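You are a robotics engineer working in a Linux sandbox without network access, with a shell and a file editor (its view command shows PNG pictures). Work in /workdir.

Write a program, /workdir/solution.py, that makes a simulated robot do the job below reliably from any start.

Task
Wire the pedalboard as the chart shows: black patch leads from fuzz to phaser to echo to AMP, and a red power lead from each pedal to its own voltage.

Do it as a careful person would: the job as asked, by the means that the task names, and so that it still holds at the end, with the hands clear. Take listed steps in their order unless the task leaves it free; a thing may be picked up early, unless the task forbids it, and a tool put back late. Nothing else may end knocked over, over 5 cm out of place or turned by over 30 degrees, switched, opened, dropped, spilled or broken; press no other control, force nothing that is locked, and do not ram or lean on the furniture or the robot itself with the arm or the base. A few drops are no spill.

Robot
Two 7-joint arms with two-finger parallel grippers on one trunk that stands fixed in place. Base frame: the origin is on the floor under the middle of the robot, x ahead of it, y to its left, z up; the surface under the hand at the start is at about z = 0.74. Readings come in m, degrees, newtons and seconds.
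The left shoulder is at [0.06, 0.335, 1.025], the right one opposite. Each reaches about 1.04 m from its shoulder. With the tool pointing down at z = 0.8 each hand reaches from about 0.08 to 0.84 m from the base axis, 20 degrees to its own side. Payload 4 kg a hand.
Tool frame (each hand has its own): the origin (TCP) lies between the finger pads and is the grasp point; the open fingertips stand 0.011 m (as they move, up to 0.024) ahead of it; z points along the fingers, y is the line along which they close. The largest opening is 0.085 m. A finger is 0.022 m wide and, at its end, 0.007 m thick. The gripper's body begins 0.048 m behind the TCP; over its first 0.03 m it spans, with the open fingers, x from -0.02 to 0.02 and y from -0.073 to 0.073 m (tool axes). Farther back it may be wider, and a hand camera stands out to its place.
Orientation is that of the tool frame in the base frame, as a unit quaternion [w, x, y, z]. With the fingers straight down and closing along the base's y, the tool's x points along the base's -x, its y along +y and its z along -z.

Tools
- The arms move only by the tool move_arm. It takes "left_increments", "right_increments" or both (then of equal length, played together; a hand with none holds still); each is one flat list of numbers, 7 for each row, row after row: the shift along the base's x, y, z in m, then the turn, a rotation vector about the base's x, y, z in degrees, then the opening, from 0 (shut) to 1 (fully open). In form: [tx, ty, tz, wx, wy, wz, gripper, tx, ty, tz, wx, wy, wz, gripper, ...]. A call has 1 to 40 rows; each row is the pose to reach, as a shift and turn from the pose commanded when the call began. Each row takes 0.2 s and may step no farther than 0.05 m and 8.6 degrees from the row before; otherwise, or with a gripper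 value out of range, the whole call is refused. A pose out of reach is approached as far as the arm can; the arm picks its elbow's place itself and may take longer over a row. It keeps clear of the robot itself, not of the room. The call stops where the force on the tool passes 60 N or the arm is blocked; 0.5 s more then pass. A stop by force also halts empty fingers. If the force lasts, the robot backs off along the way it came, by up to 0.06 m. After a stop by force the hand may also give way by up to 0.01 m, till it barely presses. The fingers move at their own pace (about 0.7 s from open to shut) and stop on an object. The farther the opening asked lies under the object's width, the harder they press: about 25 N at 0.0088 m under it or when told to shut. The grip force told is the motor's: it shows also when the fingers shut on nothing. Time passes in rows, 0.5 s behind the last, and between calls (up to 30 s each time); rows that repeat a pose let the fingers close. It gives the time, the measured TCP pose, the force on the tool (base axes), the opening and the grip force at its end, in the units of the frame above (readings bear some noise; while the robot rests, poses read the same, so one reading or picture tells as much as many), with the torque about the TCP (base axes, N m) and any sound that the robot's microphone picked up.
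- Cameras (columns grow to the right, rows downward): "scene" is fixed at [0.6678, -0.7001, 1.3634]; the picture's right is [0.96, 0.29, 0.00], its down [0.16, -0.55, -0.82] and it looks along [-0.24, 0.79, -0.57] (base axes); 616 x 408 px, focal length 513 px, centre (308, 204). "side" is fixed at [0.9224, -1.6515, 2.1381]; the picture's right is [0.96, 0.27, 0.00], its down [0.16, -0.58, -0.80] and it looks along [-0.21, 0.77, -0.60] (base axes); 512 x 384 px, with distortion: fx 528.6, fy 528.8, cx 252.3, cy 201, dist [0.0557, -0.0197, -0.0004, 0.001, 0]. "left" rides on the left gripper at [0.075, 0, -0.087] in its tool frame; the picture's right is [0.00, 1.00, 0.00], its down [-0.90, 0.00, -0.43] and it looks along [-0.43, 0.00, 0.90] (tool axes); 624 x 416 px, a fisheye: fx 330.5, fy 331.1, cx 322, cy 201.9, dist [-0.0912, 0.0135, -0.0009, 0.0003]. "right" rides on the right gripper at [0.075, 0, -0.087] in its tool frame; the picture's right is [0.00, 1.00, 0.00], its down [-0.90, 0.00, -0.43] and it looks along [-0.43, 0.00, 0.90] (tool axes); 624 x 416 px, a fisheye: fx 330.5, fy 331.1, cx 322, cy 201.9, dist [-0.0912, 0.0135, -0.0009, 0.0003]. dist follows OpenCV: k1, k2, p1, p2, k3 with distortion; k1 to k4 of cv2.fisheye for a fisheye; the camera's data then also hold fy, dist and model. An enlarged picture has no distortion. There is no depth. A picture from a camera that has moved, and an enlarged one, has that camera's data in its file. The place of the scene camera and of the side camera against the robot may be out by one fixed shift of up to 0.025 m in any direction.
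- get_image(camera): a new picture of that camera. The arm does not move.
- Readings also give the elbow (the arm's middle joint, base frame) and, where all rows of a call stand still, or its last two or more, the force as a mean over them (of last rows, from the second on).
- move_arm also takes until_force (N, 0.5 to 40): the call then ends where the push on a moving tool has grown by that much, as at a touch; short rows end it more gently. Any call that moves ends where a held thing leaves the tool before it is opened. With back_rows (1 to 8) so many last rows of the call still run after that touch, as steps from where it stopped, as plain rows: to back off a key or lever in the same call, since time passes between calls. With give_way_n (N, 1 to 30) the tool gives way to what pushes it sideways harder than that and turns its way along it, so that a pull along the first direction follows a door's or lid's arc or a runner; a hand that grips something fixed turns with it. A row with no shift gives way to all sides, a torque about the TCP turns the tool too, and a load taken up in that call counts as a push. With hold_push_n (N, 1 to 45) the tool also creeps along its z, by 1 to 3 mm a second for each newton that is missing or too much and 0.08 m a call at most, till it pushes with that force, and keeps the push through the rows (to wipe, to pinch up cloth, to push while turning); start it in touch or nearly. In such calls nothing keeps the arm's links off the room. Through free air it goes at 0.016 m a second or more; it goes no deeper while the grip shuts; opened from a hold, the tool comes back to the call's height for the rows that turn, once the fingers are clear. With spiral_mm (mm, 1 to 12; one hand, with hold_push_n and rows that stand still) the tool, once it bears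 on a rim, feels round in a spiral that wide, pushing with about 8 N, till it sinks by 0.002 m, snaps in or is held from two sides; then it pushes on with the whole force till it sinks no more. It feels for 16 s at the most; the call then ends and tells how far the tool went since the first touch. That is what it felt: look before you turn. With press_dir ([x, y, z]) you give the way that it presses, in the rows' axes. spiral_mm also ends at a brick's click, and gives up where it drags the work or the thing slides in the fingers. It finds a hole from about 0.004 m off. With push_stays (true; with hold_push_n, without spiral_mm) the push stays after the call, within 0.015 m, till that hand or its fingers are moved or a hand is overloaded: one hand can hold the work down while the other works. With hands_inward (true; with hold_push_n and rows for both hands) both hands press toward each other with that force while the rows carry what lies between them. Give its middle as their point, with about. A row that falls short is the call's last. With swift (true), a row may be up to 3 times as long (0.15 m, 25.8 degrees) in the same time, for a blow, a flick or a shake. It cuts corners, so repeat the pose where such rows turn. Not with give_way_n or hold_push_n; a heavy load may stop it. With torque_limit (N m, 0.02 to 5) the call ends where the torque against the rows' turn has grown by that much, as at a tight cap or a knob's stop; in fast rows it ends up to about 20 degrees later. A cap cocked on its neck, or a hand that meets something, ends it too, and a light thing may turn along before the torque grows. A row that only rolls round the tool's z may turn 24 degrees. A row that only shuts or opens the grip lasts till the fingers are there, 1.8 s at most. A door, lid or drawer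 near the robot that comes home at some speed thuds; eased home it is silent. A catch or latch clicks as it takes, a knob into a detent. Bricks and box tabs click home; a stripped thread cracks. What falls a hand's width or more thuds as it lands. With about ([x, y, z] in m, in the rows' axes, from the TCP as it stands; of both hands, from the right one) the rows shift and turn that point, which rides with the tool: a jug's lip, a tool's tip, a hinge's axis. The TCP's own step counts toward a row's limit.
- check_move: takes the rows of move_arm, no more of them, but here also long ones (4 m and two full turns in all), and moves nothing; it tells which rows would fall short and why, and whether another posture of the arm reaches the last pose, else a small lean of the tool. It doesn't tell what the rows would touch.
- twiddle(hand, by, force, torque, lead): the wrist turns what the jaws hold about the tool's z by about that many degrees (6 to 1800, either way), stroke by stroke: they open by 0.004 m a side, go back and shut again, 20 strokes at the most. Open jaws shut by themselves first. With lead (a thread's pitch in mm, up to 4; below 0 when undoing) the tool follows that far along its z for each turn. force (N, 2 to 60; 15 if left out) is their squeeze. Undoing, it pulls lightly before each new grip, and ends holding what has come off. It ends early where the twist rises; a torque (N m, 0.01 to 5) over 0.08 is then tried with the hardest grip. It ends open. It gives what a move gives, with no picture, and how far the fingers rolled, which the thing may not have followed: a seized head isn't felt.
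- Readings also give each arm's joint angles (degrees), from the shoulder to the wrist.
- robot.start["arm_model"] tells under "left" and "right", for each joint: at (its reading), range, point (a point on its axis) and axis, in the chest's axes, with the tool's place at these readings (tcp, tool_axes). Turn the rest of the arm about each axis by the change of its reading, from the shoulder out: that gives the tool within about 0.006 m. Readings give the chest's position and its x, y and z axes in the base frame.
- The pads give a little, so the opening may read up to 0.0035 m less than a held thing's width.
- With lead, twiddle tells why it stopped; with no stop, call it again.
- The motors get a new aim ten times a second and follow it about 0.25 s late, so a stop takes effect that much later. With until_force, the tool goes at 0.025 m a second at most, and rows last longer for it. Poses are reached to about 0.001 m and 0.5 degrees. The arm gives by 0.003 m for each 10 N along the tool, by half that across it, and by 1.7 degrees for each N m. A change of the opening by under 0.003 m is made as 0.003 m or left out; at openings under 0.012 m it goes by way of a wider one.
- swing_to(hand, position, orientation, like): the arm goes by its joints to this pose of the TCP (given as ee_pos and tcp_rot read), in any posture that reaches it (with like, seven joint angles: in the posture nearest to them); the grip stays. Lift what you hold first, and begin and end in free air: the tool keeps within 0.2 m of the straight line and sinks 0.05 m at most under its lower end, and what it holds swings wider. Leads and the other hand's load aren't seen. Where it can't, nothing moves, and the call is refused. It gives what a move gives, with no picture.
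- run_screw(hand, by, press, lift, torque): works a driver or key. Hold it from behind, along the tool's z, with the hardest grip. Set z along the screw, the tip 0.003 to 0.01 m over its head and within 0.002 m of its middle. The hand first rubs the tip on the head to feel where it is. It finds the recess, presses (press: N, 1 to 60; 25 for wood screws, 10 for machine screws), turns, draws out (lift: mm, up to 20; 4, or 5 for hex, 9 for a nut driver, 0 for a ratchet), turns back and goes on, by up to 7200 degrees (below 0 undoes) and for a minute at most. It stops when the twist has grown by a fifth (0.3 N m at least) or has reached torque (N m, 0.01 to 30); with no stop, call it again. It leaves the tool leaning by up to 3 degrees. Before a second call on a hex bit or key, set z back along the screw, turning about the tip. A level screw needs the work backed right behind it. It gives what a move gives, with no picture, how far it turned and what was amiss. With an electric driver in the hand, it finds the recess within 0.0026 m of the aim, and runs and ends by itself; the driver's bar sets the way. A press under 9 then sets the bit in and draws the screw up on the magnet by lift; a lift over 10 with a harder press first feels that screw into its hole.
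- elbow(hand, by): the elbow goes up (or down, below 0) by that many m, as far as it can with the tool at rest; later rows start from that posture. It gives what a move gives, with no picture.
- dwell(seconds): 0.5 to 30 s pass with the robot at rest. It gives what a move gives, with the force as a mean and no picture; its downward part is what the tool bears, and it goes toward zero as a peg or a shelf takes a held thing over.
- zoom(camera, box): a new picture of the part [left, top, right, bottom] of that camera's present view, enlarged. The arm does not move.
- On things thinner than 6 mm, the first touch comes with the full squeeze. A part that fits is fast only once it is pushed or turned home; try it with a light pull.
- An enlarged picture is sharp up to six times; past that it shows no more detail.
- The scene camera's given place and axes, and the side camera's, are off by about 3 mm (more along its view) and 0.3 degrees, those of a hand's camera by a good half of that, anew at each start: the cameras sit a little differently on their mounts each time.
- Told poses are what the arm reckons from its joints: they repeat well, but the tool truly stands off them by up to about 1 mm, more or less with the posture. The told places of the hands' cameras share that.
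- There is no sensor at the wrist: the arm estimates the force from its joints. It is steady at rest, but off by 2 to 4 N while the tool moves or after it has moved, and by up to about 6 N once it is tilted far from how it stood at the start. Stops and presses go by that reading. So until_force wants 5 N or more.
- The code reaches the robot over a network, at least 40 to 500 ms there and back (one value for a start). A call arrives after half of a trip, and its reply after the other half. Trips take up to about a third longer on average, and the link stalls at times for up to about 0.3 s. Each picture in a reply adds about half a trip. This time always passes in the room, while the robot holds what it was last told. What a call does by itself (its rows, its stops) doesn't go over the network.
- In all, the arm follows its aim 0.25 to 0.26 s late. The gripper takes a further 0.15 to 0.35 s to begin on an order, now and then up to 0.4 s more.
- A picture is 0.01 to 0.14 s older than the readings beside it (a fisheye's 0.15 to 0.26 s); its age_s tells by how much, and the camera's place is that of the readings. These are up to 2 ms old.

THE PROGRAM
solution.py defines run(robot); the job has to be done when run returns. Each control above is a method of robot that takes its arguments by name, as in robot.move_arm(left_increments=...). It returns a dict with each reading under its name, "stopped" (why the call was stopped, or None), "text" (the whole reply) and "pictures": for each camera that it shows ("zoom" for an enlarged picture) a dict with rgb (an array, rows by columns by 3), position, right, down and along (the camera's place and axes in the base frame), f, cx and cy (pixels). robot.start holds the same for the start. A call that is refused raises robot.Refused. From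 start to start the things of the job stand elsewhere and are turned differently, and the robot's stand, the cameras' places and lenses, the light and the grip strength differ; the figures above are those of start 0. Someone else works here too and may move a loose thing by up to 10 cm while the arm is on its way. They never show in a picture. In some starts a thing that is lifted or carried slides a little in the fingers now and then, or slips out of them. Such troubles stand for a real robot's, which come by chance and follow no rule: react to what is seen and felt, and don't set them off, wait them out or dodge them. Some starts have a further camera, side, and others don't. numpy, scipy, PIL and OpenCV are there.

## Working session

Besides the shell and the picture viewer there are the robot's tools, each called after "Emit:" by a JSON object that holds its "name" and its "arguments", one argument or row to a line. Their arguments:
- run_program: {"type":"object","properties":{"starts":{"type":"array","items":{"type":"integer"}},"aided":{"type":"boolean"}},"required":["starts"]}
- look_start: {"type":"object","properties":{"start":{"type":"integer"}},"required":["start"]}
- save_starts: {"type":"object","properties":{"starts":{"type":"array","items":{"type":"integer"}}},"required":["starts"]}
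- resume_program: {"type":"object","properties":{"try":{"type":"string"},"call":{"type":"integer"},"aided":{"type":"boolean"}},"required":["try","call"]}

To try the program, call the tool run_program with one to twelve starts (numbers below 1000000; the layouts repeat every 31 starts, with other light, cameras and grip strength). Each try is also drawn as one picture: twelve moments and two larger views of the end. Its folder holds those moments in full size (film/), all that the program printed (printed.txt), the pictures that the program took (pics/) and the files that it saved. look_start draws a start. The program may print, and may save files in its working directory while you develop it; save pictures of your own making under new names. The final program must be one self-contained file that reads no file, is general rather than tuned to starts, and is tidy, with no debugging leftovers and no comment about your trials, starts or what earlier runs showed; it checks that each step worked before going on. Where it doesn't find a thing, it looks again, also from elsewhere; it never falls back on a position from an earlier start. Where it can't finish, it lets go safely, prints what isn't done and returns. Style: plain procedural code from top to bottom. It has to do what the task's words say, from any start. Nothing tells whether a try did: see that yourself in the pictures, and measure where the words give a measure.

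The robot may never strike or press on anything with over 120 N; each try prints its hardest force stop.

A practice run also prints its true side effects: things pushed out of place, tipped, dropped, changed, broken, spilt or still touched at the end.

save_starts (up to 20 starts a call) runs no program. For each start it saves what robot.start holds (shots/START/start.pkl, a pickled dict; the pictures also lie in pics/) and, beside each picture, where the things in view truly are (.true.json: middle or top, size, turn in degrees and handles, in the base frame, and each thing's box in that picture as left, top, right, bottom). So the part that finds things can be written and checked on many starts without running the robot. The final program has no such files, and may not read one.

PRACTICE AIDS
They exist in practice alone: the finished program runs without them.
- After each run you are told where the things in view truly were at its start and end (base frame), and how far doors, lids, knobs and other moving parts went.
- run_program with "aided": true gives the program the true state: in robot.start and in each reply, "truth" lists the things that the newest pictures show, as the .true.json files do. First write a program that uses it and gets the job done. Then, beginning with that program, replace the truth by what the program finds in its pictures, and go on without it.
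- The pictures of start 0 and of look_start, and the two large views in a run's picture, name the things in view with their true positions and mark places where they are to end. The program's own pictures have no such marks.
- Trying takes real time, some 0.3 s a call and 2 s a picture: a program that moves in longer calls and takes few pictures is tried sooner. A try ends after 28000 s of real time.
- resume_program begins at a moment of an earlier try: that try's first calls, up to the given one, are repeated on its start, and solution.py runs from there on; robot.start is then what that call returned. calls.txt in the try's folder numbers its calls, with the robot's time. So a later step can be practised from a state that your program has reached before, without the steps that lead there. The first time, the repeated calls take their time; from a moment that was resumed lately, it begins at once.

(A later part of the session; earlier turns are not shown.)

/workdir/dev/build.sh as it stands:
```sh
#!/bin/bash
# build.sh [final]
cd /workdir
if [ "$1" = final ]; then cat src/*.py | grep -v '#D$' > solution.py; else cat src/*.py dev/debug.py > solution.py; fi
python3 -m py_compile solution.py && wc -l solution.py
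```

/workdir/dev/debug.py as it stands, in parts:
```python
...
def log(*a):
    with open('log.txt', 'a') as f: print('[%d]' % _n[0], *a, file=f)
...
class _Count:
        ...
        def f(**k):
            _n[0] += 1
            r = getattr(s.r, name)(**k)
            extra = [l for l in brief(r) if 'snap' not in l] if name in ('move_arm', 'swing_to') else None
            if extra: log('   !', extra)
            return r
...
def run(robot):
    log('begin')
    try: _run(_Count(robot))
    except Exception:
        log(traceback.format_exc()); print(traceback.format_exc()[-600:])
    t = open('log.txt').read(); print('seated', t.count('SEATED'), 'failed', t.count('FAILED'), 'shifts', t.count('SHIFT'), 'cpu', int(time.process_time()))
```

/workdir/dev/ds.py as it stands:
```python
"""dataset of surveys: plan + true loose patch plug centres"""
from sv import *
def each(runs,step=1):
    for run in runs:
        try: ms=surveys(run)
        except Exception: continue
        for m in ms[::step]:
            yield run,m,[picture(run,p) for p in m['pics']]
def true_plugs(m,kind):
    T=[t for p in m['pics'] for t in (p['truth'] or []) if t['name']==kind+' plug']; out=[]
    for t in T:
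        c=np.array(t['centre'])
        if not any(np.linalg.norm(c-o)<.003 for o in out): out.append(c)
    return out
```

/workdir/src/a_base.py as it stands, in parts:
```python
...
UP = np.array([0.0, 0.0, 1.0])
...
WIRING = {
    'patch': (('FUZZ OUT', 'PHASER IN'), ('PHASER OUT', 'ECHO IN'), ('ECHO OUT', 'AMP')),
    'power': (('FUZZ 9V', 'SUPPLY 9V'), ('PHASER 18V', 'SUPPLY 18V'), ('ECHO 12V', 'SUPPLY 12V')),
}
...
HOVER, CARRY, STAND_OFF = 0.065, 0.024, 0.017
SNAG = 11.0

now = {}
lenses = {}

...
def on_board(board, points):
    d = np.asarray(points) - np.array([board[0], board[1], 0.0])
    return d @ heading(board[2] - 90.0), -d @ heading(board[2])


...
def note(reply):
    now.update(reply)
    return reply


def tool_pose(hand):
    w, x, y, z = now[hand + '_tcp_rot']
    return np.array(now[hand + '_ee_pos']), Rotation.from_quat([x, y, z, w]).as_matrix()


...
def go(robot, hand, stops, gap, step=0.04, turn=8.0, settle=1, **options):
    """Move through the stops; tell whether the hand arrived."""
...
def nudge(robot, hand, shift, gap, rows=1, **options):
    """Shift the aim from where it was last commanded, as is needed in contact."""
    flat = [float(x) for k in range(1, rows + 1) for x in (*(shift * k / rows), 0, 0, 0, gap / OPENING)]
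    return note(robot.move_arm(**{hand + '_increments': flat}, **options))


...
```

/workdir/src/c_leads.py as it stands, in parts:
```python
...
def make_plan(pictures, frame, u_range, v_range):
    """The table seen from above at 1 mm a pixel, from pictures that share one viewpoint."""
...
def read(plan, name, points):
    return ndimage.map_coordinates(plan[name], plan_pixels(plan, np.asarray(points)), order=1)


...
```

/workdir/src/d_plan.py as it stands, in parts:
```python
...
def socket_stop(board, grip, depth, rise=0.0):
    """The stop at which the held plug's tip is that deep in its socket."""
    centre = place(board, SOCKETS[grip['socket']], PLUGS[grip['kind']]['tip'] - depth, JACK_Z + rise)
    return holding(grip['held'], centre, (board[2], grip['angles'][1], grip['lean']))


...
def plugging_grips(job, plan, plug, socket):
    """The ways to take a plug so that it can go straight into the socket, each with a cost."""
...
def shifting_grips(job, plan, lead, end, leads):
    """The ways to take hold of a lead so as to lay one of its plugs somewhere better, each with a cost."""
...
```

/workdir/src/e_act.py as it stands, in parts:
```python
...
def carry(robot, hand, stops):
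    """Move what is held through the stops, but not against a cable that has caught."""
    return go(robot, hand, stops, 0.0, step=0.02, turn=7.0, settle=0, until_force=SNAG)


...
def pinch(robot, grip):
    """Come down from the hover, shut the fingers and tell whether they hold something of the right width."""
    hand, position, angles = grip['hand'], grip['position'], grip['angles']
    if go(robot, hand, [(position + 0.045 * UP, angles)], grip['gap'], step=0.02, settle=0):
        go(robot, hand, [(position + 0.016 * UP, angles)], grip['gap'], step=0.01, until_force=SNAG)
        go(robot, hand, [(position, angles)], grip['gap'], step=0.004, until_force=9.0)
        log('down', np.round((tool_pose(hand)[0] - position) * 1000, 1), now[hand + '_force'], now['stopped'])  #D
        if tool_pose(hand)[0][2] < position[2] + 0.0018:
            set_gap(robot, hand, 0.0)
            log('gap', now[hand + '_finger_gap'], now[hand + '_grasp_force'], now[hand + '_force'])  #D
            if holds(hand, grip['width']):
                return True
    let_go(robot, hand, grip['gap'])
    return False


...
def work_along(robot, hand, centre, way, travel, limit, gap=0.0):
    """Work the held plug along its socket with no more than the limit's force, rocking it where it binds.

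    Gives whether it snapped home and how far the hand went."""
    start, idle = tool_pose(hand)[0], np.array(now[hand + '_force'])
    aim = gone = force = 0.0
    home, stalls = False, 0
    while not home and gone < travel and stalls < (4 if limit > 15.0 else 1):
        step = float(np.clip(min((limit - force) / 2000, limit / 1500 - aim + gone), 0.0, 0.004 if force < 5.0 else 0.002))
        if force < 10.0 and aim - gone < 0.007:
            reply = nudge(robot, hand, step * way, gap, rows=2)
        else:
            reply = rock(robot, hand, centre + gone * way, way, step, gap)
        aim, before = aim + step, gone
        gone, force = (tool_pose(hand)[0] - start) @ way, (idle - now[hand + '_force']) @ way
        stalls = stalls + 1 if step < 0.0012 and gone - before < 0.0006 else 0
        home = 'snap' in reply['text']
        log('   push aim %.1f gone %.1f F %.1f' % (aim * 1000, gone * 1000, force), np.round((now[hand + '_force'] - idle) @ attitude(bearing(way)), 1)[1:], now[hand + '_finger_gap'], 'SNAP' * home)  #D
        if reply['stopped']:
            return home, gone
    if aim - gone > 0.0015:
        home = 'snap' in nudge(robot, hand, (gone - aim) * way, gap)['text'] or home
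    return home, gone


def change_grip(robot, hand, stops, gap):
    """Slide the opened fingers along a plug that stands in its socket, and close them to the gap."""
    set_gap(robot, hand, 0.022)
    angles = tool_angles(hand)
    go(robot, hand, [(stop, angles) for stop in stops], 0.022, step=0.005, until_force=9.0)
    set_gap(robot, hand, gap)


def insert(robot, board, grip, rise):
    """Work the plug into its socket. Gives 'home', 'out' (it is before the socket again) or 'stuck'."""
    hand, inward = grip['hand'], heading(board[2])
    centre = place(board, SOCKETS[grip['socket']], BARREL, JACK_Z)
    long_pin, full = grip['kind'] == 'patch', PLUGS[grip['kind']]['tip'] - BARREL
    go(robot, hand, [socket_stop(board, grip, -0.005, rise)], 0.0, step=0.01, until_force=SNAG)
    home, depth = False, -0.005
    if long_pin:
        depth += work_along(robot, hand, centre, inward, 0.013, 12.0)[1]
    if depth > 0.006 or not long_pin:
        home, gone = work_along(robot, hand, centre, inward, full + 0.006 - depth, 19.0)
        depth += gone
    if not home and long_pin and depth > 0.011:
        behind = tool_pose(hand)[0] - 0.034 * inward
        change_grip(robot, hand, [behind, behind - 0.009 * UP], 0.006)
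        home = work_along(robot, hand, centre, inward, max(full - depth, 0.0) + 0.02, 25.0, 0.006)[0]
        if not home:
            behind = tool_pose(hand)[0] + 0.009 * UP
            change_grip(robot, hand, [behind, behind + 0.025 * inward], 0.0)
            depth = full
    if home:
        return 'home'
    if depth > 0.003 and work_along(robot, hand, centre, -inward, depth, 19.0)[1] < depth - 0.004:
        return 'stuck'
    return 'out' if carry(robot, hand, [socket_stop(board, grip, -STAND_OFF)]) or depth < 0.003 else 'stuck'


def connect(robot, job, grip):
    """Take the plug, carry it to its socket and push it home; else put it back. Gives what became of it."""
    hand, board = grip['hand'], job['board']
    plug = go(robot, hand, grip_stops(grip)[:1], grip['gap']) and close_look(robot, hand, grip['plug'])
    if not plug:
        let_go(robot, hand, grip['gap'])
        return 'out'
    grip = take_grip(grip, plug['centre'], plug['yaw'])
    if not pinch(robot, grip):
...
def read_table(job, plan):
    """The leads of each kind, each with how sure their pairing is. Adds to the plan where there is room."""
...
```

```bash
cd /workdir; python3 - <<'E'
p='/workdir/src/e_act.py'; s=open(p).read()
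s=s.replace("""    if go(robot, hand, [(position + 0.045 * UP, angles)], grip['gap'], step=0.02, settle=0):
        go(robot, hand, [(position + 0.016 * UP, angles)], grip['gap'], step=0.01, until_force=SNAG)
""","""    if go(robot, hand, [(position + 0.016 * UP, angles)], grip['gap'], step=0.01, until_force=SNAG):
""")
s=s.replace("""    Gives whether it snapped home and how far the hand went.\"\"\"""","""    It ends at a snap. Gives how far the hand went.\"\"\"""")
s=s.replace("""    home, stalls = False, 0
    while not home and gone""","""    stalls = 0
    while not now['snapped'] and gone""")
s=s.replace("""        home = 'snap' in reply['text']
""","")
s=s.replace("'SNAP' * home)","'SNAP' * now['snapped'])")
s=s.replace("""            return home, gone
    if aim - gone > 0.0015:
        home = 'snap' in nudge(robot, hand, (gone - aim) * way, gap)['text'] or home
    return home, gone
""","""            return gone
    if aim - gone > 0.0015:
        nudge(robot, hand, (gone - aim) * way, gap)
    return gone
""")
a=s.index("    go(robot, hand, [socket_stop(board, grip, -0.005, rise)]"); b=s.index("def connect(")
s=s[:a]+'''    now['snapped'], depth = False, -0.005
    go(robot, hand, [socket_stop(board, grip, depth, rise)], 0.0, step=0.01, until_force=SNAG)
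    if long_pin:
        depth += work_along(robot, hand, centre, inward, 0.013, 12.0)
    if depth > 0.006 or not long_pin:
        depth += work_along(robot, hand, centre, inward, full + 0.006 - depth, 19.0)
    if long_pin and depth > 0.011 and not now['snapped']:
        log('BOOT')  #D
        behind = tool_pose(hand)[0] - 0.034 * inward
        change_grip(robot, hand, [behind, behind - 0.009 * UP], 0.006)
        work_along(robot, hand, centre, inward, max(full - depth, 0.0) + 0.02, 25.0, 0.006)
        if not now['snapped']:
            behind = tool_pose(hand)[0] + 0.009 * UP
            change_grip(robot, hand, [behind, behind + 0.025 * inward], 0.0)
            depth = full
    if now['snapped']:
        return 'home'
    log('PULL', round(depth, 4))  #D
    if depth > 0.003 and work_along(robot, hand, centre, -inward, depth, 19.0) < depth - 0.004:
        return 'stuck'
    return 'out' if carry(robot, hand, [socket_stop(board, grip, -STAND_OFF)]) or depth < 0.003 else 'stuck'


'''+s[b:]
s=s.replace("place_","spot").replace("open_","unmade")
open(p,'w').write(s)
p='/workdir/src/a_base.py'; s=open(p).read()
s=s.replace("now = {}\n","now = {'snapped': False}\n")
s=s.replace("""    now.update(reply)
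    return reply""","""    now.update(reply, snapped=now['snapped'] or 'heard: snap' in reply.get('text', ''))
    return reply""")
open(p,'w').write(s)
p='/workdir/dev/debug.py'; s=open(p).read()
s=s.replace("print('seated', t.count('SEATED'), 'failed', t.count('FAILED'), 'shifts', t.count('SHIFT'), 'cpu', int(time.process_time()))","print({k: t.count(k) for k in ('SEATED', 'FAILED', 'SHIFT', 'BOOT', 'PULL', 'STUCK', 'SUSPECT', 'UNSURE', 'NOTHING') if k in t}, 'cpu', int(time.process_time()))")
open(p,'w').write(s)
E
grep -h -o "heard: [^']*" runs/*/log.txt runs/*/printed.txt | sort | uniq -c; dev/build.sh
cd dev; cat > dry.py <<'E'
"""dry run of planning on stored surveys"""
from ds import *
S=lib()
for run,m,P in each(sys.argv[2:],int(sys.argv[1])):
    b=m['board']; plan=S.make_plan(P,b,(-0.1,0.64),(-0.03,0.34)); job=dict(board=b,table=m['table'],failed=[],seated=m['seated'],earlier=m['earlier'])
    t=time.time(); f=S.read_table(job,plan); t1=time.time()-t
    todo=[(k,i) for k in S.WIRING for i in range(3) if len(m['seated'][k][i])<2]
    if not todo: continue
    k,i=todo[0]; done=m['seated'][k][i]; L=f[k][0]
    ends=[(l,1) for l in L if l['ends'][0] and l['ends'][0].get('socket')==done[0]] if done else [(l,e) for l in L if l['ends'][0] and 'socket' not in l['ends'][0] for e in (0,1)]
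    out=[]
    for l,e in ends:
        p=l['ends'][e]
        if not p: out.append(None); continue
        G=S.plugging_grips(job,plan,p,[s for s in S.WIRING[k][i] if s not in done][0]); g=min(G,key=lambda g:g['cost']) if G else None
        out.append((*np.int32(np.array(S.on_board(b,p['centre']))*1000).tolist(), g and (round(float(g['cost']),1),round(g['gap']*1000,1),round(float(g['retreat'])*1000))))
    t2=time.time()-t
    sh=sum(len(S.shifting_grips(job,plan,l,e,f['patch'][0]+f['power'][0])) for l,e in ends[:2])
    print(run[4:],m['call'],k,i,out,sh,'%.1f %.1f %.1f'%(t1,t2,time.time()-t))
E
python3 dry.py 3 011_start0 011_start21
```

```text
     43 heard: snap
      1 heard: thud
1254 solution.py
start0 11 patch 0 [(200, 200, (0.0, 24.0, 0)), (212, 167, (0.0, 24.0, 0)), (94, 217, (0.0, 24.0, 0)), (87, 183, (0.5, 24.0, 12)), (185, 60, None), (189, 78, None)] 431 9.6 10.0 10.2
start0 79 patch 1 [(191, 79, None), (182, 61, None), (86, 193, (4.2, 18.0, 0)), (94, 218, (1.8, 24.0, 0))] 54 7.9 8.0 8.2
start0 109 patch 1 [(94, 218, (0.9, 24.0, 0)), (86, 192, (4.8, 18.0, 0)), (177, 69, (0.0, 24.0, 0)), (178, 134, (0.0, 24.0, 0))] 445 8.4 8.7 8.8
start0 151 patch 1 [(229, 39, (2.0, 24.0, 30))] 176 7.6 7.7 7.8
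start0 198 patch 1 [(244, 38, (1.2, 24.0, 31))] 194 6.4 6.5 6.5
start0 244 patch 1 [(243, 37, (1.2, 24.0, 31))] 196 6.3 6.4 6.5
start0 287 patch 1 [None] 28 6.4 6.4 6.4
start0 345 patch 1 [(241, 41, None)] 110 5.8 5.9 5.9
start0 401 patch 1 [None] 0 5.1 5.1 5.1
start21 11 patch 0 [(220, 273, (0.0, 24.0, 0)), (216, 238, (0.3, 24.0, 0)), (212, 159, (0.0, 24.0, 0)), (211, 194, (0.0, 24.0, 0)), (208, 61, (0.6, 24.0, 0)), (204, 95, (0.0, 24.0, 0))] 585 8.4 9.0 9.2
start21 112 patch 0 [(105, 9, None)] 82 8.1 8.1 8.2
start21 145 patch 0 [(107, 8, None)] 100 7.4 7.4 7.5
start21 195 patch 0 [(106, 9, None)] 26 9.0 9.0 9.1
start21 261 patch 0 [(105, 11, None)] 110 6.3 6.3 6.4
start21 286 patch 0 [(105, 11, None)] 111 6.6 6.6 6.7
start21 347 patch 0 [(105, 11, None)] 110 6.8 6.8 6.9
start21 403 patch 0 [(105, 11, None)] 51 5.4 5.5 5.5
start21 450 patch 0 [(108, 8, None)] 51 5.1 5.1 5.2
start21 495 patch 0 [(109, 8, None)] 51 4.6 4.6 4.7
```

Emit:
{"name": "run_program", "arguments": {
  "starts": [0,7,21,1,4,5,10,14],
  "aided": true
}}

```text
start 0: the program ran to its end; ended at 872 s after 438 calls; force stops 0; side effects: none; picture: runs/019_start0/film.png
truly, at the start (base frame, m): patch lead middle [0.26, 0.07, 0.743]; patch plug middle [0.342, -0.002, 0.746], turned -122.0 degrees; patch plug middle [0.36, 0.028, 0.746], turned 59.0 degrees; patch lead middle [0.4, 0.041, 0.743]; patch plug middle [0.425, -0.066, 0.746], turned -157.0 degrees; patch plug middle [0.458, -0.051, 0.746], turned -157.0 degrees; patch lead middle [0.432, 0.113, 0.747]; patch plug middle [0.504, 0.031, 0.746], turned -136.0 degrees; patch plug middle [0.515, 0.054, 0.748], turned -134.0 degrees; power lead middle [0.593, -0.231, 0.743]; power plug middle [0.508, -0.181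, 0.745], turned 49.0 degrees; power plug middle [0.531, -0.155, 0.745], turned 49.0 degrees; power lead middle [0.607, -0.166, 0.743]; power plug middle [0.526, -0.11, 0.745], turned 45.0 degrees; power plug middle [0.551, -0.085, 0.745], turned 45.0 degrees; power lead middle [0.67, -0.131, 0.743]
truly, at the end (base frame, m): patch lead middle [0.697, -0.106, 0.778]; patch plug middle [0.753, -0.093, 0.786], turned -168.0 degrees; patch plug middle [0.662, -0.011, 0.786], turned 137.0 degrees; patch lead middle [0.406, 0.083, 0.767]; patch plug middle [0.497, 0.142, 0.786], turned 136.0 degrees; patch plug middle [0.458, 0.177, 0.786], turned -26.0 degrees; patch lead middle [0.565, -0.035, 0.774]; patch plug middle [0.546, 0.096, 0.786], turned -55.0 degrees; patch plug middle [0.702, -0.048, 0.786], turned -44.0 degrees; power lead middle [0.514, -0.005, 0.772]; power plug middle [0.515, 0.112, 0.786], turned 137.0 degrees; power plug middle [0.63, 0.005, 0.786], turned 173.0 degrees; power lead middle [0.478, 0.074, 0.784]; power plug middle [0.579, 0.051, 0.786], turned -38.0 degrees; power plug middle [0.427, 0.192, 0.786], turned -39.0 degrees; power lead middle [0.612, -0.079, 0.774]
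All six leads are connected.
{'SEATED': 12, 'SHIFT': 6, 'BOOT': 2, 'UNSURE': 1} cpu 141

start 7: the program ran to its end; ended at 1205 s after 567 calls; force stops 0; side effects: none; picture: runs/019_start7/film.png
truly, at the start (base frame, m): patch lead middle [0.326, 0.09, 0.743]; patch plug middle [0.38, -0.004, 0.746], turned -141.0 degrees; patch plug middle [0.407, 0.018, 0.746], turned -141.0 degrees; patch lead middle [0.351, 0.177, 0.743]; patch plug middle [0.409, 0.085, 0.746], turned -138.0 degrees; patch plug middle [0.435, 0.108, 0.746], turned 42.0 degrees; patch lead middle [0.508, 0.179, 0.743]; patch plug middle [0.547, 0.077, 0.746], turned -150.0 degrees; patch plug middle [0.577, 0.094, 0.746], turned -150.0 degrees; power lead middle [0.535, -0.063, 0.743]; power plug middle [0.483, 0.018, 0.745], turned 28.0 degrees; power plug middle [0.514, 0.035, 0.745], turned -151.0 degrees; power lead middle [0.657, -0.138, 0.743]; power plug middle [0.575, -0.083, 0.745], turned 46.0 degrees; power plug middle [0.599, -0.058, 0.745], turned 46.0 degrees; power lead middle [0.738, -0.109, 0.742]
truly, at the end (base frame, m): patch lead middle [0.663, 0.038, 0.768]; patch plug middle [0.695, 0.028, 0.746], turned 8.0 degrees; patch plug middle [0.59, 0.144, 0.786], turned 129.0 degrees; patch lead middle [0.45, 0.133, 0.773]; patch plug middle [0.54, 0.19, 0.786], turned 121.0 degrees; patch plug middle [0.502, 0.225, 0.786], turned 111.0 degrees; patch lead middle [0.683, -0.068, 0.775]; patch plug middle [0.796, -0.046, 0.786], turned -43.0 degrees; patch plug middle [0.706, 0.038, 0.786], turned -43.0 degrees; power lead middle [0.494, 0.113, 0.775]; power plug middle [0.47, 0.24, 0.786], turned 140.0 degrees; power plug middle [0.624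, 0.099, 0.786], turned 144.0 degrees; power lead middle [0.559, 0.042, 0.766]; power plug middle [0.558, 0.159, 0.786], turned 140.0 degrees; power plug middle [0.673, 0.053, 0.786], turned 116.0 degrees; power lead middle [0.647, -0.035, 0.764]
Not plugged home: ECHO IN
{'SEATED': 11, 'FAILED': 3, 'SHIFT': 10, 'BOOT': 3, 'PULL': 1, 'UNSURE': 1, 'NOTHING': 9} cpu 254

start 21: the program ran to its end; ended at 961 s after 434 calls; force stops 0; side effects: none; picture: runs/019_start21/film.png
truly, at the start (base frame, m): patch lead middle [0.372, 0.03, 0.743]; patch plug middle [0.44, -0.055, 0.746], turned -132.0 degrees; patch plug middle [0.464, -0.029, 0.746], turned -132.0 degrees; patch lead middle [0.429, 0.096, 0.743]; patch plug middle [0.49, 0.006, 0.746], turned -137.0 degrees; patch plug middle [0.516, 0.03, 0.746], turned -137.0 degrees; patch lead middle [0.501, 0.174, 0.743]; patch plug middle [0.555, 0.08, 0.746], turned -141.0 degrees; patch plug middle [0.582, 0.102, 0.746], turned -141.0 degrees; power lead middle [0.58, -0.181, 0.743]; power plug middle [0.502, -0.12, 0.745], turned 42.0 degrees; power plug middle [0.528, -0.097, 0.745], turned 42.0 degrees; power lead middle [0.757, -0.132, 0.744]; power plug middle [0.688, -0.065, 0.745], turned 42.0 degrees; power plug middle [0.715, -0.041, 0.745], turned 41.0 degrees; power lead middle [0.701, -0.067, 0.742]
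truly, at the end (base frame, m): patch lead middle [0.71, -0.056, 0.777]; patch plug middle [0.799, -0.034, 0.786], turned 132.0 degrees; patch plug middle [0.712, 0.053, 0.786], turned 20.0 degrees; patch lead middle [0.615, 0.029, 0.767]; patch plug middle [0.751, 0.014, 0.786], turned 133.0 degrees; patch plug middle [0.601, 0.163, 0.786], turned 117.0 degrees; patch lead middle [0.459, 0.167, 0.767]; patch plug middle [0.516, 0.248, 0.786], turned 134.0 degrees; patch plug middle [0.553, 0.212, 0.786], turned -38.0 degrees; power lead middle [0.504, 0.137, 0.776]; power plug middle [0.486, 0.266, 0.786], turned 136.0 degrees; power plug middle [0.633, 0.118, 0.786], turned -50.0 degrees; power lead middle [0.674, -0.028, 0.781]; power plug middle [0.768, -0.018, 0.787], turned 134.0 degrees; power plug middle [0.657, 0.094, 0.786], turned -46.0 degrees; power lead middle [0.672, -0.019, 0.763]
Not plugged home: PHASER 18V
{'SEATED': 11, 'SHIFT': 8, 'UNSURE': 1, 'NOTHING': 11} cpu 193

start 1: the program ran to its end; ended at 1101 s after 534 calls; force stops 0; side effects: none; picture: runs/019_start1/film.png
truly, at the start (base frame, m): patch lead middle [0.303, 0.052, 0.743]; patch plug middle [0.354, -0.044, 0.746], turned -143.0 degrees; patch plug middle [0.382, -0.023, 0.746], turned -143.0 degrees; patch lead middle [0.377, 0.07, 0.743]; patch plug middle [0.444, -0.016, 0.746], turned -133.0 degrees; patch plug middle [0.467, 0.01, 0.746], turned -133.0 degrees; patch lead middle [0.439, 0.109, 0.743]; patch plug middle [0.504, 0.022, 0.746], turned -134.0 degrees; patch plug middle [0.528, 0.048, 0.746], turned -134.0 degrees; power lead middle [0.552, -0.257, 0.744]; power plug middle [0.485, -0.184, 0.745], turned -149.0 degrees; power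 plug middle [0.516, -0.166, 0.745], turned -148.0 degrees; power lead middle [0.528, -0.182, 0.743]; power plug middle [0.455, -0.115, 0.745], turned 36.0 degrees; power plug middle [0.483, -0.094, 0.745], turned 36.0 degrees; power lead middle [0.687, -0.107, 0.743]
truly, at the end (base frame, m): patch lead middle [0.596, -0.045, 0.776]; patch plug middle [0.553, 0.076, 0.786], turned 3.0 degrees; patch plug middle [0.714, -0.061, 0.786], turned -40.0 degrees; patch lead middle [0.413, 0.059, 0.767]; patch plug middle [0.5, 0.12, 0.786], turned 140.0 degrees; patch plug middle [0.46, 0.153, 0.786], turned -31.0 degrees; patch lead middle [0.645, -0.097, 0.777]; patch plug middle [0.672, -0.025, 0.786], turned 103.0 degrees; patch plug middle [0.766, -0.104, 0.786], turned -41.0 degrees; power lead middle [0.53, -0.031, 0.777]; power plug middle [0.52, 0.09, 0.786], turned 147.0 degrees; power plug middle [0.64, -0.011, 0.786], turned -10.0 degrees; power lead middle [0.461, 0.04, 0.772]; power plug middle [0.428, 0.168, 0.786], turned 140.0 degrees; power plug middle [0.588, 0.033, 0.786], turned -44.0 degrees; power lead middle [0.688, -0.105, 0.743]
Not plugged home: SUPPLY 12V, ECHO 12V
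{'SEATED': 10, 'FAILED': 1, 'SHIFT': 11, 'BOOT': 2, 'PULL': 1, 'UNSURE': 1, 'NOTHING': 17} cpu 267

start 4: the program ran to its end; ended at 1168 s after 505 calls; force stops 0; side effects: none; picture: runs/019_start4/film.png
truly, at the start (base frame, m): patch lead middle [0.263, -0.125, 0.743]; patch plug middle [0.227, -0.228, 0.746], turned 169.0 degrees; patch plug middle [0.262, -0.234, 0.746], turned 170.0 degrees; patch lead middle [0.313, -0.162, 0.743]; patch plug middle [0.301, -0.27, 0.746], turned -177.0 degrees; patch plug middle [0.336, -0.267, 0.746], turned -177.0 degrees; patch lead middle [0.426, -0.188, 0.743]; patch plug middle [0.417, -0.297, 0.746], turned -175.0 degrees; patch plug middle [0.452, -0.294, 0.746], turned -175.0 degrees; power lead middle [0.222, -0.581, 0.743]; power plug middle [0.236, -0.484, 0.745], turned -19.0 degrees; power plug middle [0.27, -0.495, 0.745], turned -19.0 degrees; power lead middle [0.333, -0.457, 0.745]; power plug middle [0.272, -0.377, 0.745], turned 27.0 degrees; power plug middle [0.304, -0.364, 0.745], turned 25.0 degrees; power lead middle [0.393, -0.51, 0.744]
truly, at the end (base frame, m): patch lead middle [0.387, -0.379, 0.774]; patch plug middle [0.475, -0.485, 0.786], turned 87.0 degrees; patch plug middle [0.477, -0.273, 0.786], turned 72.0 degrees; patch lead middle [0.373, -0.177, 0.77]; patch plug middle [0.479, -0.205, 0.786], turned 88.0 degrees; patch plug middle [0.479, -0.153, 0.786], turned 60.0 degrees; patch lead middle [0.397, -0.482, 0.773]; patch plug middle [0.476, -0.43, 0.786], turned 88.0 degrees; patch plug middle [0.473, -0.553, 0.786], turned -91.0 degrees; power lead middle [0.413, -0.21, 0.786]; power plug middle [0.47, -0.119, 0.786], turned -91.0 degrees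; power plug middle [0.467, -0.327, 0.786], turned 92.0 degrees; power lead middle [0.393, -0.416, 0.779]; power plug middle [0.464, -0.518, 0.786], turned 90.0 degrees; power plug middle [0.466, -0.362, 0.786], turned 89.0 degrees; power lead middle [0.396, -0.327, 0.778]
All six leads are connected.
{'SEATED': 12, 'SHIFT': 7, 'UNSURE': 1, 'NOTHING': 11} cpu 211

start 5: the program ran to its end; ended at 1204 s after 572 calls; force stops 0; side effects: none; picture: runs/019_start5/film.png
truly, at the start (base frame, m): patch lead middle [0.303, 0.006, 0.743]; patch plug middle [0.345, -0.095, 0.746], turned -148.0 degrees; patch plug middle [0.374, -0.076, 0.746], turned 43.0 degrees; patch lead middle [0.391, -0.053, 0.743]; patch plug middle [0.45, -0.146, 0.746], turned -131.0 degrees; patch plug middle [0.473, -0.12, 0.746], turned -132.0 degrees; patch lead middle [0.402, 0.061, 0.743]; patch plug middle [0.473, -0.02, 0.746], turned -129.0 degrees; patch plug middle [0.496, 0.007, 0.746], turned -130.0 degrees; power lead middle [0.582, -0.288, 0.743]; power plug middle [0.496, -0.239, 0.745], turned 50.0 degrees; power plug middle [0.519, -0.213, 0.745], turned 50.0 degrees; power lead middle [0.69, -0.278, 0.754]; power plug middle [0.631, -0.212, 0.745], turned 38.0 degrees; power plug middle [0.657, -0.191, 0.745], turned -142.0 degrees; power lead middle [0.653, -0.197, 0.743]
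truly, at the end (base frame, m): patch lead middle [0.566, -0.132, 0.777]; patch plug middle [0.697, -0.135, 0.786], turned 136.0 degrees; patch plug middle [0.543, 0.01, 0.786], turned 108.0 degrees; patch lead middle [0.396, 0.005, 0.77]; patch plug middle [0.494, 0.057, 0.786], turned 136.0 degrees; patch plug middle [0.455, 0.092, 0.786], turned 118.0 degrees; patch lead middle [0.648, -0.207, 0.774]; patch plug middle [0.658, -0.097, 0.786], turned 123.0 degrees; patch plug middle [0.748, -0.18, 0.786], turned -43.0 degrees; power lead middle [0.448, -0.021, 0.78]; power plug middle [0.424, 0.108, 0.786], turned -43.0 degrees; power plug middle [0.577, -0.034, 0.786], turned 137.0 degrees; power lead middle [0.655, -0.253, 0.79]; power plug middle [0.717, -0.164, 0.786], turned -42.0 degrees; power plug middle [0.651, -0.227, 0.747], turned 5.0 degrees; power lead middle [0.63, -0.158, 0.755]
Not plugged home: PHASER 18V, SUPPLY 12V, ECHO IN
{'SEATED': 9, 'FAILED': 6, 'SHIFT': 7, 'BOOT': 1, 'PULL': 1, 'STUCK': 1, 'UNSURE': 1, 'NOTHING': 33} cpu 368

start 10: the program ran to its end; ended at 1472 s after 664 calls; force stops 0; side effects: none; picture: runs/019_start10/film.png
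truly, at the start (base frame, m): patch lead middle [0.262, -0.151, 0.743]; patch plug middle [0.218, -0.251, 0.746], turned 166.0 degrees; patch plug middle [0.252, -0.259, 0.746], turned 166.0 degrees; patch lead middle [0.325, -0.137, 0.743]; patch plug middle [0.302, -0.244, 0.746], turned 177.0 degrees; patch plug middle [0.337, -0.245, 0.746], turned 177.0 degrees; patch lead middle [0.385, -0.116, 0.743]; patch plug middle [0.368, -0.223, 0.746], turned 180.0 degrees; patch plug middle [0.403, -0.223, 0.746], turned 180.0 degrees; power lead middle [0.254, -0.462, 0.743]; power plug middle [0.215, -0.372, 0.745], turned 13.0 degrees; power plug middle [0.249, -0.364, 0.745], turned 13.0 degrees; power lead middle [0.333, -0.443, 0.743]; power plug middle [0.301, -0.351, 0.745], turned 11.0 degrees; power plug middle [0.335, -0.344, 0.745], turned -169.0 degrees; power lead middle [0.402, -0.498, 0.742]
truly, at the end (base frame, m): patch lead middle [0.352, -0.356, 0.778]; patch plug middle [0.43, -0.449, 0.786], turned 88.0 degrees; patch plug middle [0.43, -0.238, 0.786], turned 85.0 degrees; patch lead middle [0.323, -0.14, 0.774]; patch plug middle [0.429, -0.169, 0.786], turned 89.0 degrees; patch plug middle [0.43, -0.117, 0.786], turned 79.0 degrees; patch lead middle [0.317, -0.532, 0.769]; patch plug middle [0.43, -0.517, 0.786], turned -29.0 degrees; patch plug middle [0.409, -0.507, 0.747], turned 138.0 degrees; power lead middle [0.33, -0.445, 0.769]; power plug middle [0.292, -0.485, 0.746], turned 103.0 degrees; power plug middle [0.418, -0.36, 0.786], turned 94.0 degrees; power lead middle [0.342, -0.188, 0.778]; power plug middle [0.419, -0.084, 0.786], turned 92.0 degrees; power plug middle [0.42, -0.292, 0.786], turned 116.0 degrees; power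 lead middle [0.413, -0.499, 0.743]
Not plugged home: PHASER 18V, SUPPLY 12V, AMP, ECHO 12V
{'SEATED': 8, 'SHIFT': 34, 'NOTHING': 15} cpu 395

start 14: the program ran to its end; ended at 888 s after 458 calls; force stops 0; side effects: none; picture: runs/019_start14/film.png
truly, at the start (base frame, m): patch lead middle [0.337, 0.071, 0.743]; patch plug middle [0.401, -0.018, 0.746], turned -135.0 degrees; patch plug middle [0.425, 0.007, 0.746], turned -135.0 degrees; patch lead middle [0.362, 0.116, 0.743]; patch plug middle [0.44, 0.04, 0.746], turned -125.0 degrees; patch plug middle [0.46, 0.069, 0.746], turned -125.0 degrees; patch lead middle [0.444, 0.18, 0.743]; patch plug middle [0.513, 0.095, 0.746], turned -132.0 degrees; patch plug middle [0.536, 0.121, 0.746], turned -132.0 degrees; power lead middle [0.64, -0.206, 0.743]; power plug middle [0.565, -0.158, 0.745], turned 66.0 degrees; power plug middle [0.579, -0.126, 0.745], turned -114.0 degrees; power lead middle [0.595, -0.07, 0.743]; power plug middle [0.51, -0.019, 0.745], turned 49.0 degrees; power plug middle [0.533, 0.007, 0.745], turned 49.0 degrees; power lead middle [0.68, -0.071, 0.743]
truly, at the end (base frame, m): patch lead middle [0.728, 0.002, 0.809]; patch plug middle [0.783, -0.009, 0.786], turned -49.0 degrees; patch plug middle [0.687, 0.068, 0.786], turned -27.0 degrees; patch lead middle [0.427, 0.148, 0.765]; patch plug middle [0.514, 0.211, 0.786], turned 139.0 degrees; patch plug middle [0.473, 0.244, 0.786], turned 72.0 degrees; patch lead middle [0.593, 0.035, 0.766]; patch plug middle [0.73, 0.034, 0.786], turned 139.0 degrees; patch plug middle [0.566, 0.168, 0.786], turned 85.0 degrees; power lead middle [0.54, 0.089, 0.772]; power plug middle [0.533, 0.182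, 0.786], turned 146.0 degrees; power plug middle [0.655, 0.083, 0.786], turned 173.0 degrees; power lead middle [0.472, 0.131, 0.772]; power plug middle [0.44, 0.257, 0.785], turned 146.0 degrees; power plug middle [0.601, 0.125, 0.785], turned -89.0 degrees; power lead middle [0.635, -0.012, 0.765]
All six leads are connected.
{'SEATED': 12, 'SHIFT': 4, 'BOOT': 2, 'PULL': 1, 'UNSURE': 1} cpu 131
```

```bash
cd /workdir; cat > dev/lg.py <<'E'
"""compact story of a run"""
import re,sys,glob
for run in sys.argv[1:]:
  for f in sorted(glob.glob(f'/workdir/runs/{run}/log.txt')):
    out=[]; extra=''
    for l in open(f):
        m=re.match(r'\[(\d+)\] (.*)',l)
        if not m: out.append('??'+l[:80].strip()); continue
        n,t=m.groups()
        if t.startswith('survey'): sv=n
        elif t.startswith('try'):
            k=re.match(r'try (\w)\w+ (.*?) \[ *(\S+) +(\S+) *\] \((.*?)\) (\S+) gap (\S+) retreat (\S+)',t).groups()
            out.append(f'{sv}:{"L " if k[0]=="l" else ""}{k[1].replace(" ","")}@{k[2]},{k[3]}'+(f' r{float(k[7])*1000:.0f}' if float(k[7]) else ''))
        elif t.startswith('SHIFT'):
            k=re.match(r'SHIFT (\w)\w+ \[ *(\S+) +(\S+) *\] \[.*?\] (\S+)',t).groups(); out.append(f'{sv}:{"L " if k[0]=="l" else ""}shift@{k[1]},{k[2]}/{float(k[3])*1000:.0f}')
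        elif t.startswith('NOTHING'):
            if not out[-1].endswith('N'): out.append(sv+':N')
            else: out[-1]+='N'
        elif t.startswith(('FAILED','STUCK','BOOT','PULL','UNSURE','SUSPECT','search')): out[-1]+=' '+t.split()[0]+'['+n+']'
        elif t.startswith('go failed'): out[-1]+=' go!'+n
        elif t.startswith('check_move'): out[-1]+=' chk!'
        elif 'thud' in t: out[-1]+=' THUD'+n
        elif t.startswith('gap') and float(t.split()[1])<0.0009: out[-1]+=' empty'
    print(f.split('/')[-2],' | '.join(out),'\n')
E
python3 dev/lg.py '019*'
```

```text
019_start0 11:FUZZOUT@214,166 | 41:PHASERIN@190,192 BOOT[73] | 86:shift@218,86/-30 | 99:PHASEROUT@179,133 | 131:shift@213,100/60 | 144:ECHOIN@267,145 | 173:shift@38,208/50 | 186:AMP@174,168 BOOT[213] UNSURE[226] | 229:shift@290,262/90 | 243:ECHOOUT@189,198 | 275:SUPPLY9V@314,168 | 297:FUZZ9V@281,37 r11 | 320:SUPPLY18V@347,198 | 343:PHASER18V@329,245 | 367:shift@397,102/70 | 380:ECHO12V@361,161 | 403:shift@410,86/50 | 416:SUPPLY12V@384,137 

019_start1 11:FUZZOUT@155,108 | 41:PHASERIN@147,148 BOOT[60] PULL[67] FAILED[79] | 82:shift@111,99/80 go!88 | 95:shift@100,59/40 go!98 | 103:shift@102,115/100 go!109 | 116:shift@102,130/110 go!122 | 129:shift@96,142/120 go!138 | 142:shift@95,156/140 go!151 | 155:shift@119,113/90 | 168:PHASEROUT@104,222 | 199:ECHOIN@266,112 | 229:AMP@175,74 r20 | 260:ECHOOUT@228,45 r22 | 290:SUPPLY9V@246,177 | 313:FUZZ9V@215,223 | 337:shift@277,256/12 | 350:PHASER18V@219,195 UNSURE[376] | 379:shift@222,110/130 | 388:N | 391:shift@241,121/130 | 404:SUPPLY18V@260,162 | 428:NNNNNNNN | 452:shift@116,146/70 | 465:PHASERIN@159,165 BOOT[497] | 510:NNNNNNNN 

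019_start10 11:FUZZOUT@184,98 | 43:PHASERIN@171,138 | 71:L PHASEROUT@198,180 | 111:L shift@235,229/12 | 130:ECHOIN@260,125 | 160:ECHOOUT@161,67 r24 | 192:shift@367,152/130 | 206:NNNN | 218:shift@460,138/110 go!222 | 227:NN | 233:SUPPLY9V@300,99 | 256:L FUZZ9V@238,177 chk! | 256:FUZZ9V@238,177 | 287:SUPPLY18V@311,187 | 309:L PHASER18V@309,230 chk! | 309:L PHASER18V@309,230 chk! | 309:L PHASER18V@309,230 chk! | 309:L PHASER18V@309,230 chk! | 309:L PHASER18V@309,230 chk! | 309:L PHASER18V@309,230 chk! | 309:L PHASER18V@309,230 chk! | 309:L PHASER18V@309,230 chk! | 309:shift@313,227/4 | 337:shift@419,91/190 | 346:shift@406,88/200 empty | 357:shift@422,88/170 | 366:shift@423,87/180 | 375:shift@421,87/180 | 388:shift@393,99/190 empty | 399:shift@391,100/200 empty | 410:N | 413:shift@377,70/4 go!419 | 426:N | 429:shift@393,74/12 go!435 | 442:shift@396,74/12 go!448 go!449 | 455:N | 458:shift@493,53/120 go!462 | 467:N | 470:shift@483,97/70 go!474 | 479:shift@476,87/60 go!485 | 492:shift@487,164/130 go!496 | 501:shift@496,111/80 go!505 | 510:shift@479,85/50 go!514 | 519:shift@485,97/60 go!523 | 528:shift@495,113/80 go!532 | 537:shift@484,161/130 go!541 | 546:N | 549:shift@451,96/80 empty | 560:NN | 566:shift@451,96/80 empty | 577:shift@431,103/140 go!581 | 586:shift@448,117/110 | 595:shift@415,99/180 | 604:shift@492,53/120 go!608 | 613:shift@492,52/120 go!617 | 622:N | 625:shift@490,54/120 | 634:shift@493,52/120 go!638 | 643:N | 646:shift@491,53/120 go!650 | 655:shift@504,37/140 go!659 

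019_start14 11:FUZZOUT@157,144 | 42:PHASERIN@160,179 BOOT[73] go!92 PULL[93] BOOT[123] | 140:PHASEROUT@184,59 | 169:ECHOIN@268,97 | 198:AMP@172,217 UNSURE[227] | 230:shift@285,278/70 | 244:ECHOOUT@185,206 | 276:SUPPLY9V@266,149 | 297:FUZZ9V@228,205 | 320:SUPPLY18V@385,222 | 344:L PHASER18V@360,266 | 374:shift@365,118/40 | 387:SUPPLY12V@351,169 | 410:shift@284,154/120 | 423:shift@344,123/50 | 436:ECHO12V@402,135 go!455 go!456 

019_start21 11:PHASERIN@208,60 | 39:FUZZOUT@204,99 | 68:PHASEROUT@210,159 | 97:ECHOIN@274,193 | 127:AMP@217,238 | 155:shift@288,290/12 | 168:ECHOOUT@234,279 | 202:SUPPLY9V@321,239 | 225:FUZZ9V@293,284 | 250:shift@498,122/90 | 263:SUPPLY18V@329,80 | 286:N | 289:shift@394,82/140 | 298:shift@399,86/150 | 307:shift@400,87/150 | 316:shift@402,89/150 | 329:NN | 335:shift@464,168/110 | 348:SUPPLY12V@435,59 UNSURE[371] | 374:shift@276,187/12 | 387:ECHO12V@248,218 r35 | 410:NNNNNNNN 

019_start4 11:FUZZOUT@175,148 | 39:PHASERIN@173,181 | 71:PHASEROUT@142,221 | 102:ECHOIN@190,277 chk! | 102:ECHOIN@190,277 chk! | 102:ECHOIN@190,277 chk! | 102:L shift@169,240/40 | 124:ECHOIN@230,128 | 156:shift@234,64/-30 go!162 go!165 search[172] | 175:AMP@188,103 r39 | 206:shift@227,79/40 search[222] | 225:ECHOOUT@147,119 r22 | 260:SUPPLY9V@416,211 | 283:FUZZ9V@342,278 | 308:SUPPLY18V@331,97 r33 | 331:N search[337] | 340:NNNNNNN | 361:ECHO12V@315,198 UNSURE[385] | 388:shift@419,121/100 | 401:SUPPLY12V@416,182 | 424:shift@384,132/150 search[440] | 443:NN | 449:shift@299,147/140 go!455 | 463:shift@339,84/50 | 476:N | 479:PHASER18V@425,139 

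019_start5 11:FUZZOUT@214,148 | 40:PHASERIN@188,167 | 70:PHASEROUT@110,187 UNSURE[101] | 104:shift@196,247/110 | 118:shift@267,201/40 | 131:ECHOIN@307,124 BOOT[163] go!181 PULL[182] STUCK[186] | 189:AMP@147,76 r10 go!194 FAILED[196] | 199:AMP@148,75 r10 FAILED[206] | 209:shift@176,74/-30 | 222:AMP@160,138 | 252:ECHOOUT@198,65 r54 go!259 FAILED[264] | 267:ECHOOUT@235,105 FAILED[274] | 277:shift@321,151/100 | 290:ECHOOUT@221,178 | 320:SUPPLY9V@324,179 | 344:FUZZ9V@291,247 | 368:SUPPLY18V@310,78 FAILED[375] | 378:SUPPLY18V@311,77 FAILED[385] | 388:shift@483,124/80 | 401:shift@323,81/12 | 414:SUPPLY18V@302,170 | 437:NNNNNNNNN | 464:shift@457,170/50 | 477:ECHO12V@388,190 | 500:NNNNNNNNNNNNNNNNNNNNNNNN 

019_start7 11:FUZZOUT@89,132 | 42:PHASERIN@141,170 BOOT[68] go!70 | 88:PHASEROUT@129,215 UNSURE[120] | 123:shift@186,265/90 | 137:ECHOIN@67,199 BOOT[170] go!180 PULL[181] FAILED[193] | 196:shift@52,65/110 empty | 207:N | 210:shift@62,80/100 go!217 | 225:NN | 231:AMP@190,79 FAILED[238] | 241:AMP@190,79 FAILED[248] | 251:shift@221,85/-30 | 264:shift@30,117/140 | 277:AMP@216,82 BOOT[304] | 318:shift@327,115/90 | 327:ECHOOUT@366,201 | 362:SUPPLY9V@223,144 | 386:FUZZ9V@177,172 | 409:SUPPLY18V@329,149 | 431:PHASER18V@257,184 | 453:shift@443,111/80 | 466:shift@405,169/70 | 479:SUPPLY12V@354,150 | 502:ECHO12V@405,77 | 525:N | 528:shift@371,65/90 empty | 541:NN | 547:shift@368,64/90 | 558:NNN 
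```

```bash
cd /workdir; cat > dev/pushes.py <<'E'
import re,sys,glob
only='all' not in sys.argv
for run in [a for a in sys.argv[1:] if a!='all']:
  for f in sorted(glob.glob(f'/workdir/runs/{run}/log.txt')):
    print(f.split('/')[-2]); cur=''; pre=''; out=[]
    for l in open(f):
        if ' try ' in l: pre=re.search(r'\((.*?)\)',l).group(1)+' '+l.split()[2][0]
        if '] socket' in l:
            out.append(cur); cur=l.strip().replace('socket ','')+' '+pre+' |'; last=0
        for w in ('BOOT','PULL','go failed'):
            if w in l and cur: cur+=' '+w
        m=re.search(r'aim (\S+) gone (\S+) F (\S+) \[ *(\S+) +(\S+) *\] (\S+)',l)
        if m:
            a,d,F,y,z,g=map(float,m.groups())
            if a<last: cur+=' ;'
            last=a
            if F>6 or 'SNAP' in l: cur+=' %.0f/%.0f:%.0f(%.0f,%.0f)'%(d,a,F,y,z)+('*' if 'SNAP' in l else '')
        if 'SEATED' in l or 'FAILED' in l or 'STUCK' in l: out.append(cur); cur=''
    for c in out:
        if c and (not only or 'BOOT' in c or 'PULL' in c): print(' ',c)
E
python3 dev/pushes.py '019*'
```

```text
019_start0
  [50] PHASER IN 0.97 [-0.6 -1.5] 15, 0 r | ; 8/12:8(-0,-2) 8/14:12(-1,-4) 11/16:10(0,-4) 11/18:13(0,-5) 14/20:15(-1,-9) 17/22:13(-2,-6) 20/24:10(2,-7) 22/26:9(-0,-7) 22/28:12(1,-8) 25/30:14(-1,-8) 25/32:17(-1,-10) 25/33:20(-0,-11) 25/33:20(0,-9) 25/33:18(-0,-11) 25/34:20(1,-12) BOOT ; 0/4:9(-0,-3) 0/6:13(-0,-4) 3/8:9(-0,1)*
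  [195] AMP 0.98 [0.4 0.8] 15, 0 r | ; 11/14:6(-1,-2) 12/16:9(-0,-3) 12/18:12(1,-3) 15/20:13(-2,-4) 18/22:14(-0,-3) 20/24:11(0,-5) 23/26:13(-2,-6) 24/28:11(-3,-6) 26/30:12(-0,-5) BOOT ; 0/4:9(1,-3) 0/6:12(1,-4) 3/8:10(3,-2)*
019_start1
  [50] PHASER IN 0.97 [-1.4 -0.4] 15, 0 r | ; 3/8:10(-0,-2) 3/10:12(-0,-3) 6/12:11(2,-7) BOOT ; PULL
  [474] PHASER IN 0.97 [ 0.6 -1.5] 15, 0 r | 13/16:7(2,-3) 13/18:10(2,-3) 13/19:13(1,-4) 13/19:12(2,-2) ; 1/6:10(0,-2) 16/20:8(2,-2) 17/22:10(2,-3) 20/24:7(1,-3) 20/26:12(1,-5) 22/28:11(3,-2) 25/30:8(-0,-1) 26/32:12(-0,-2) 28/34:10(1,-1) BOOT ; 1/8:14(0,-4) 4/10:11(-0,-3)*
019_start10
019_start14
  [51] PHASER IN 0.98 [ 1.4 -1.2] 15, 0 r | ; 1/6:8(0,-2) 2/8:11(1,-3) 6/10:10(0,-7) 26/28:9(-1,-12) 26/30:14(-1,-12) 26/32:16(-1,-13) 26/33:18(-1,-13) 26/34:20(-1,-13) 26/34:20(-1,-13) 26/34:19(-1,-12) 26/34:18(-0,-14) BOOT ; 0/4:7(0,-2) 1/6:12(1,-4) 2/8:11(-1,-1) 3/10:14(-1,-1) 5/12:16(-1,-2) 6/14:18(-1,-3) 8/16:20(-1,-3) 10/18:19(0,-4) 12/20:20(-1,-3) 14/22:17(-1,-3) 17/24:18(-2,-4) 18/26:20(-2,-4) 21/28:18(0,-4) go failed PULL ; 0/4:8(0,0) 1/6:10(0,0) 6/8:6(-0,-0) 8/10:7(1,-0)
  [105] PHASER IN 0.98 [ 0.2 -3.5] 15, 0 r | ; 18/22:7(-0,-0) 19/24:10(-1,-1) 21/26:10(0,0) 21/28:14(-0,-2) 22/30:15(-1,-2) 24/32:15(-1,-2) 26/34:16(-0,-4) BOOT ; 0/4:7(0,-2) 0/6:9(-0,-3) 1/8:14(-0,-5) 5/10:10(3,-4) 8/12:10(1,-3) 8/14:14(1,-4) 12/16:11(3,-2)*
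019_start21
019_start4
019_start5
  [140] ECHO IN 0.96 [ 0.  -1.1] 15, 0 r | ; 1/4:6(1,-3) 1/6:8(2,-3) 2/8:11(2,-4) 6/10:7(2,-6) 7/12:10(3,-6) 7/14:14(4,-7) 10/16:16(2,-10) 12/18:14(4,-10) 14/20:13(4,-11) 22/22:7(3,-15) 23/24:9(3,-17) 25/26:9(3,-17) 25/28:12(4,-18) 25/30:16(3,-18) 25/31:20(5,-20) 25/31:20(6,-19) BOOT ; 0/6:10(2,-4) 2/8:12(3,-3) 6/10:7(3,-4) 6/12:10(3,-4) 8/14:11(3,-4) 12/16:10(3,1) 13/18:8(1,2) 13/20:13(3,2) 19/24:8(4,-0) 20/26:7(4,-1) go failed PULL ;
019_start7
  [51] PHASER IN 0.98 [-1.6  1.1] 15, 0 r | ; 11/14:7(-0,-4) 11/16:10(-0,-4) 12/18:14(-1,-6) 15/20:13(-1,-6) 16/22:14(-0,-8) 20/24:14(-1,-9) 22/26:12(-1,-11) 26/28:11(-1,-17) BOOT go failed ; 0/4:7(-1,-2) 1/6:11(-1,-4) 4/8:9(-0,-2) 5/10:12(-1,-3) 7/12:12(1,-2) 10/14:9(-0,-1) 12/16:11(0,-1) 14/18:8(1,-0) 16/20:10(-0,-0) 18/22:10(0,-1)*
  [147] ECHO IN 0.96 [-2.   2.2] 15, 0 r | 10/16:12(1,-4) 11/16:8(2,-3) 11/18:10(3,-3) 11/19:12(4,-3) ; 0/4:9(1,-2) 1/6:13(2,-4) 2/8:12(3,-2) 4/10:11(2,-0) 6/12:13(1,-4) 17/20:8(1,-2) BOOT ; go failed PULL ;
  [286] AMP 0.95 [-1.9  3. ] 15, 0 r | ; 14/18:10(0,-2) 15/20:12(1,-3) 22/26:9(2,-1) 22/28:10(1,-2) 24/30:15(2,-2) 24/32:16(2,-1) 26/34:15(4,-3) BOOT ; 5/10:10(2,-1) 8/12:10(0,0)*
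```

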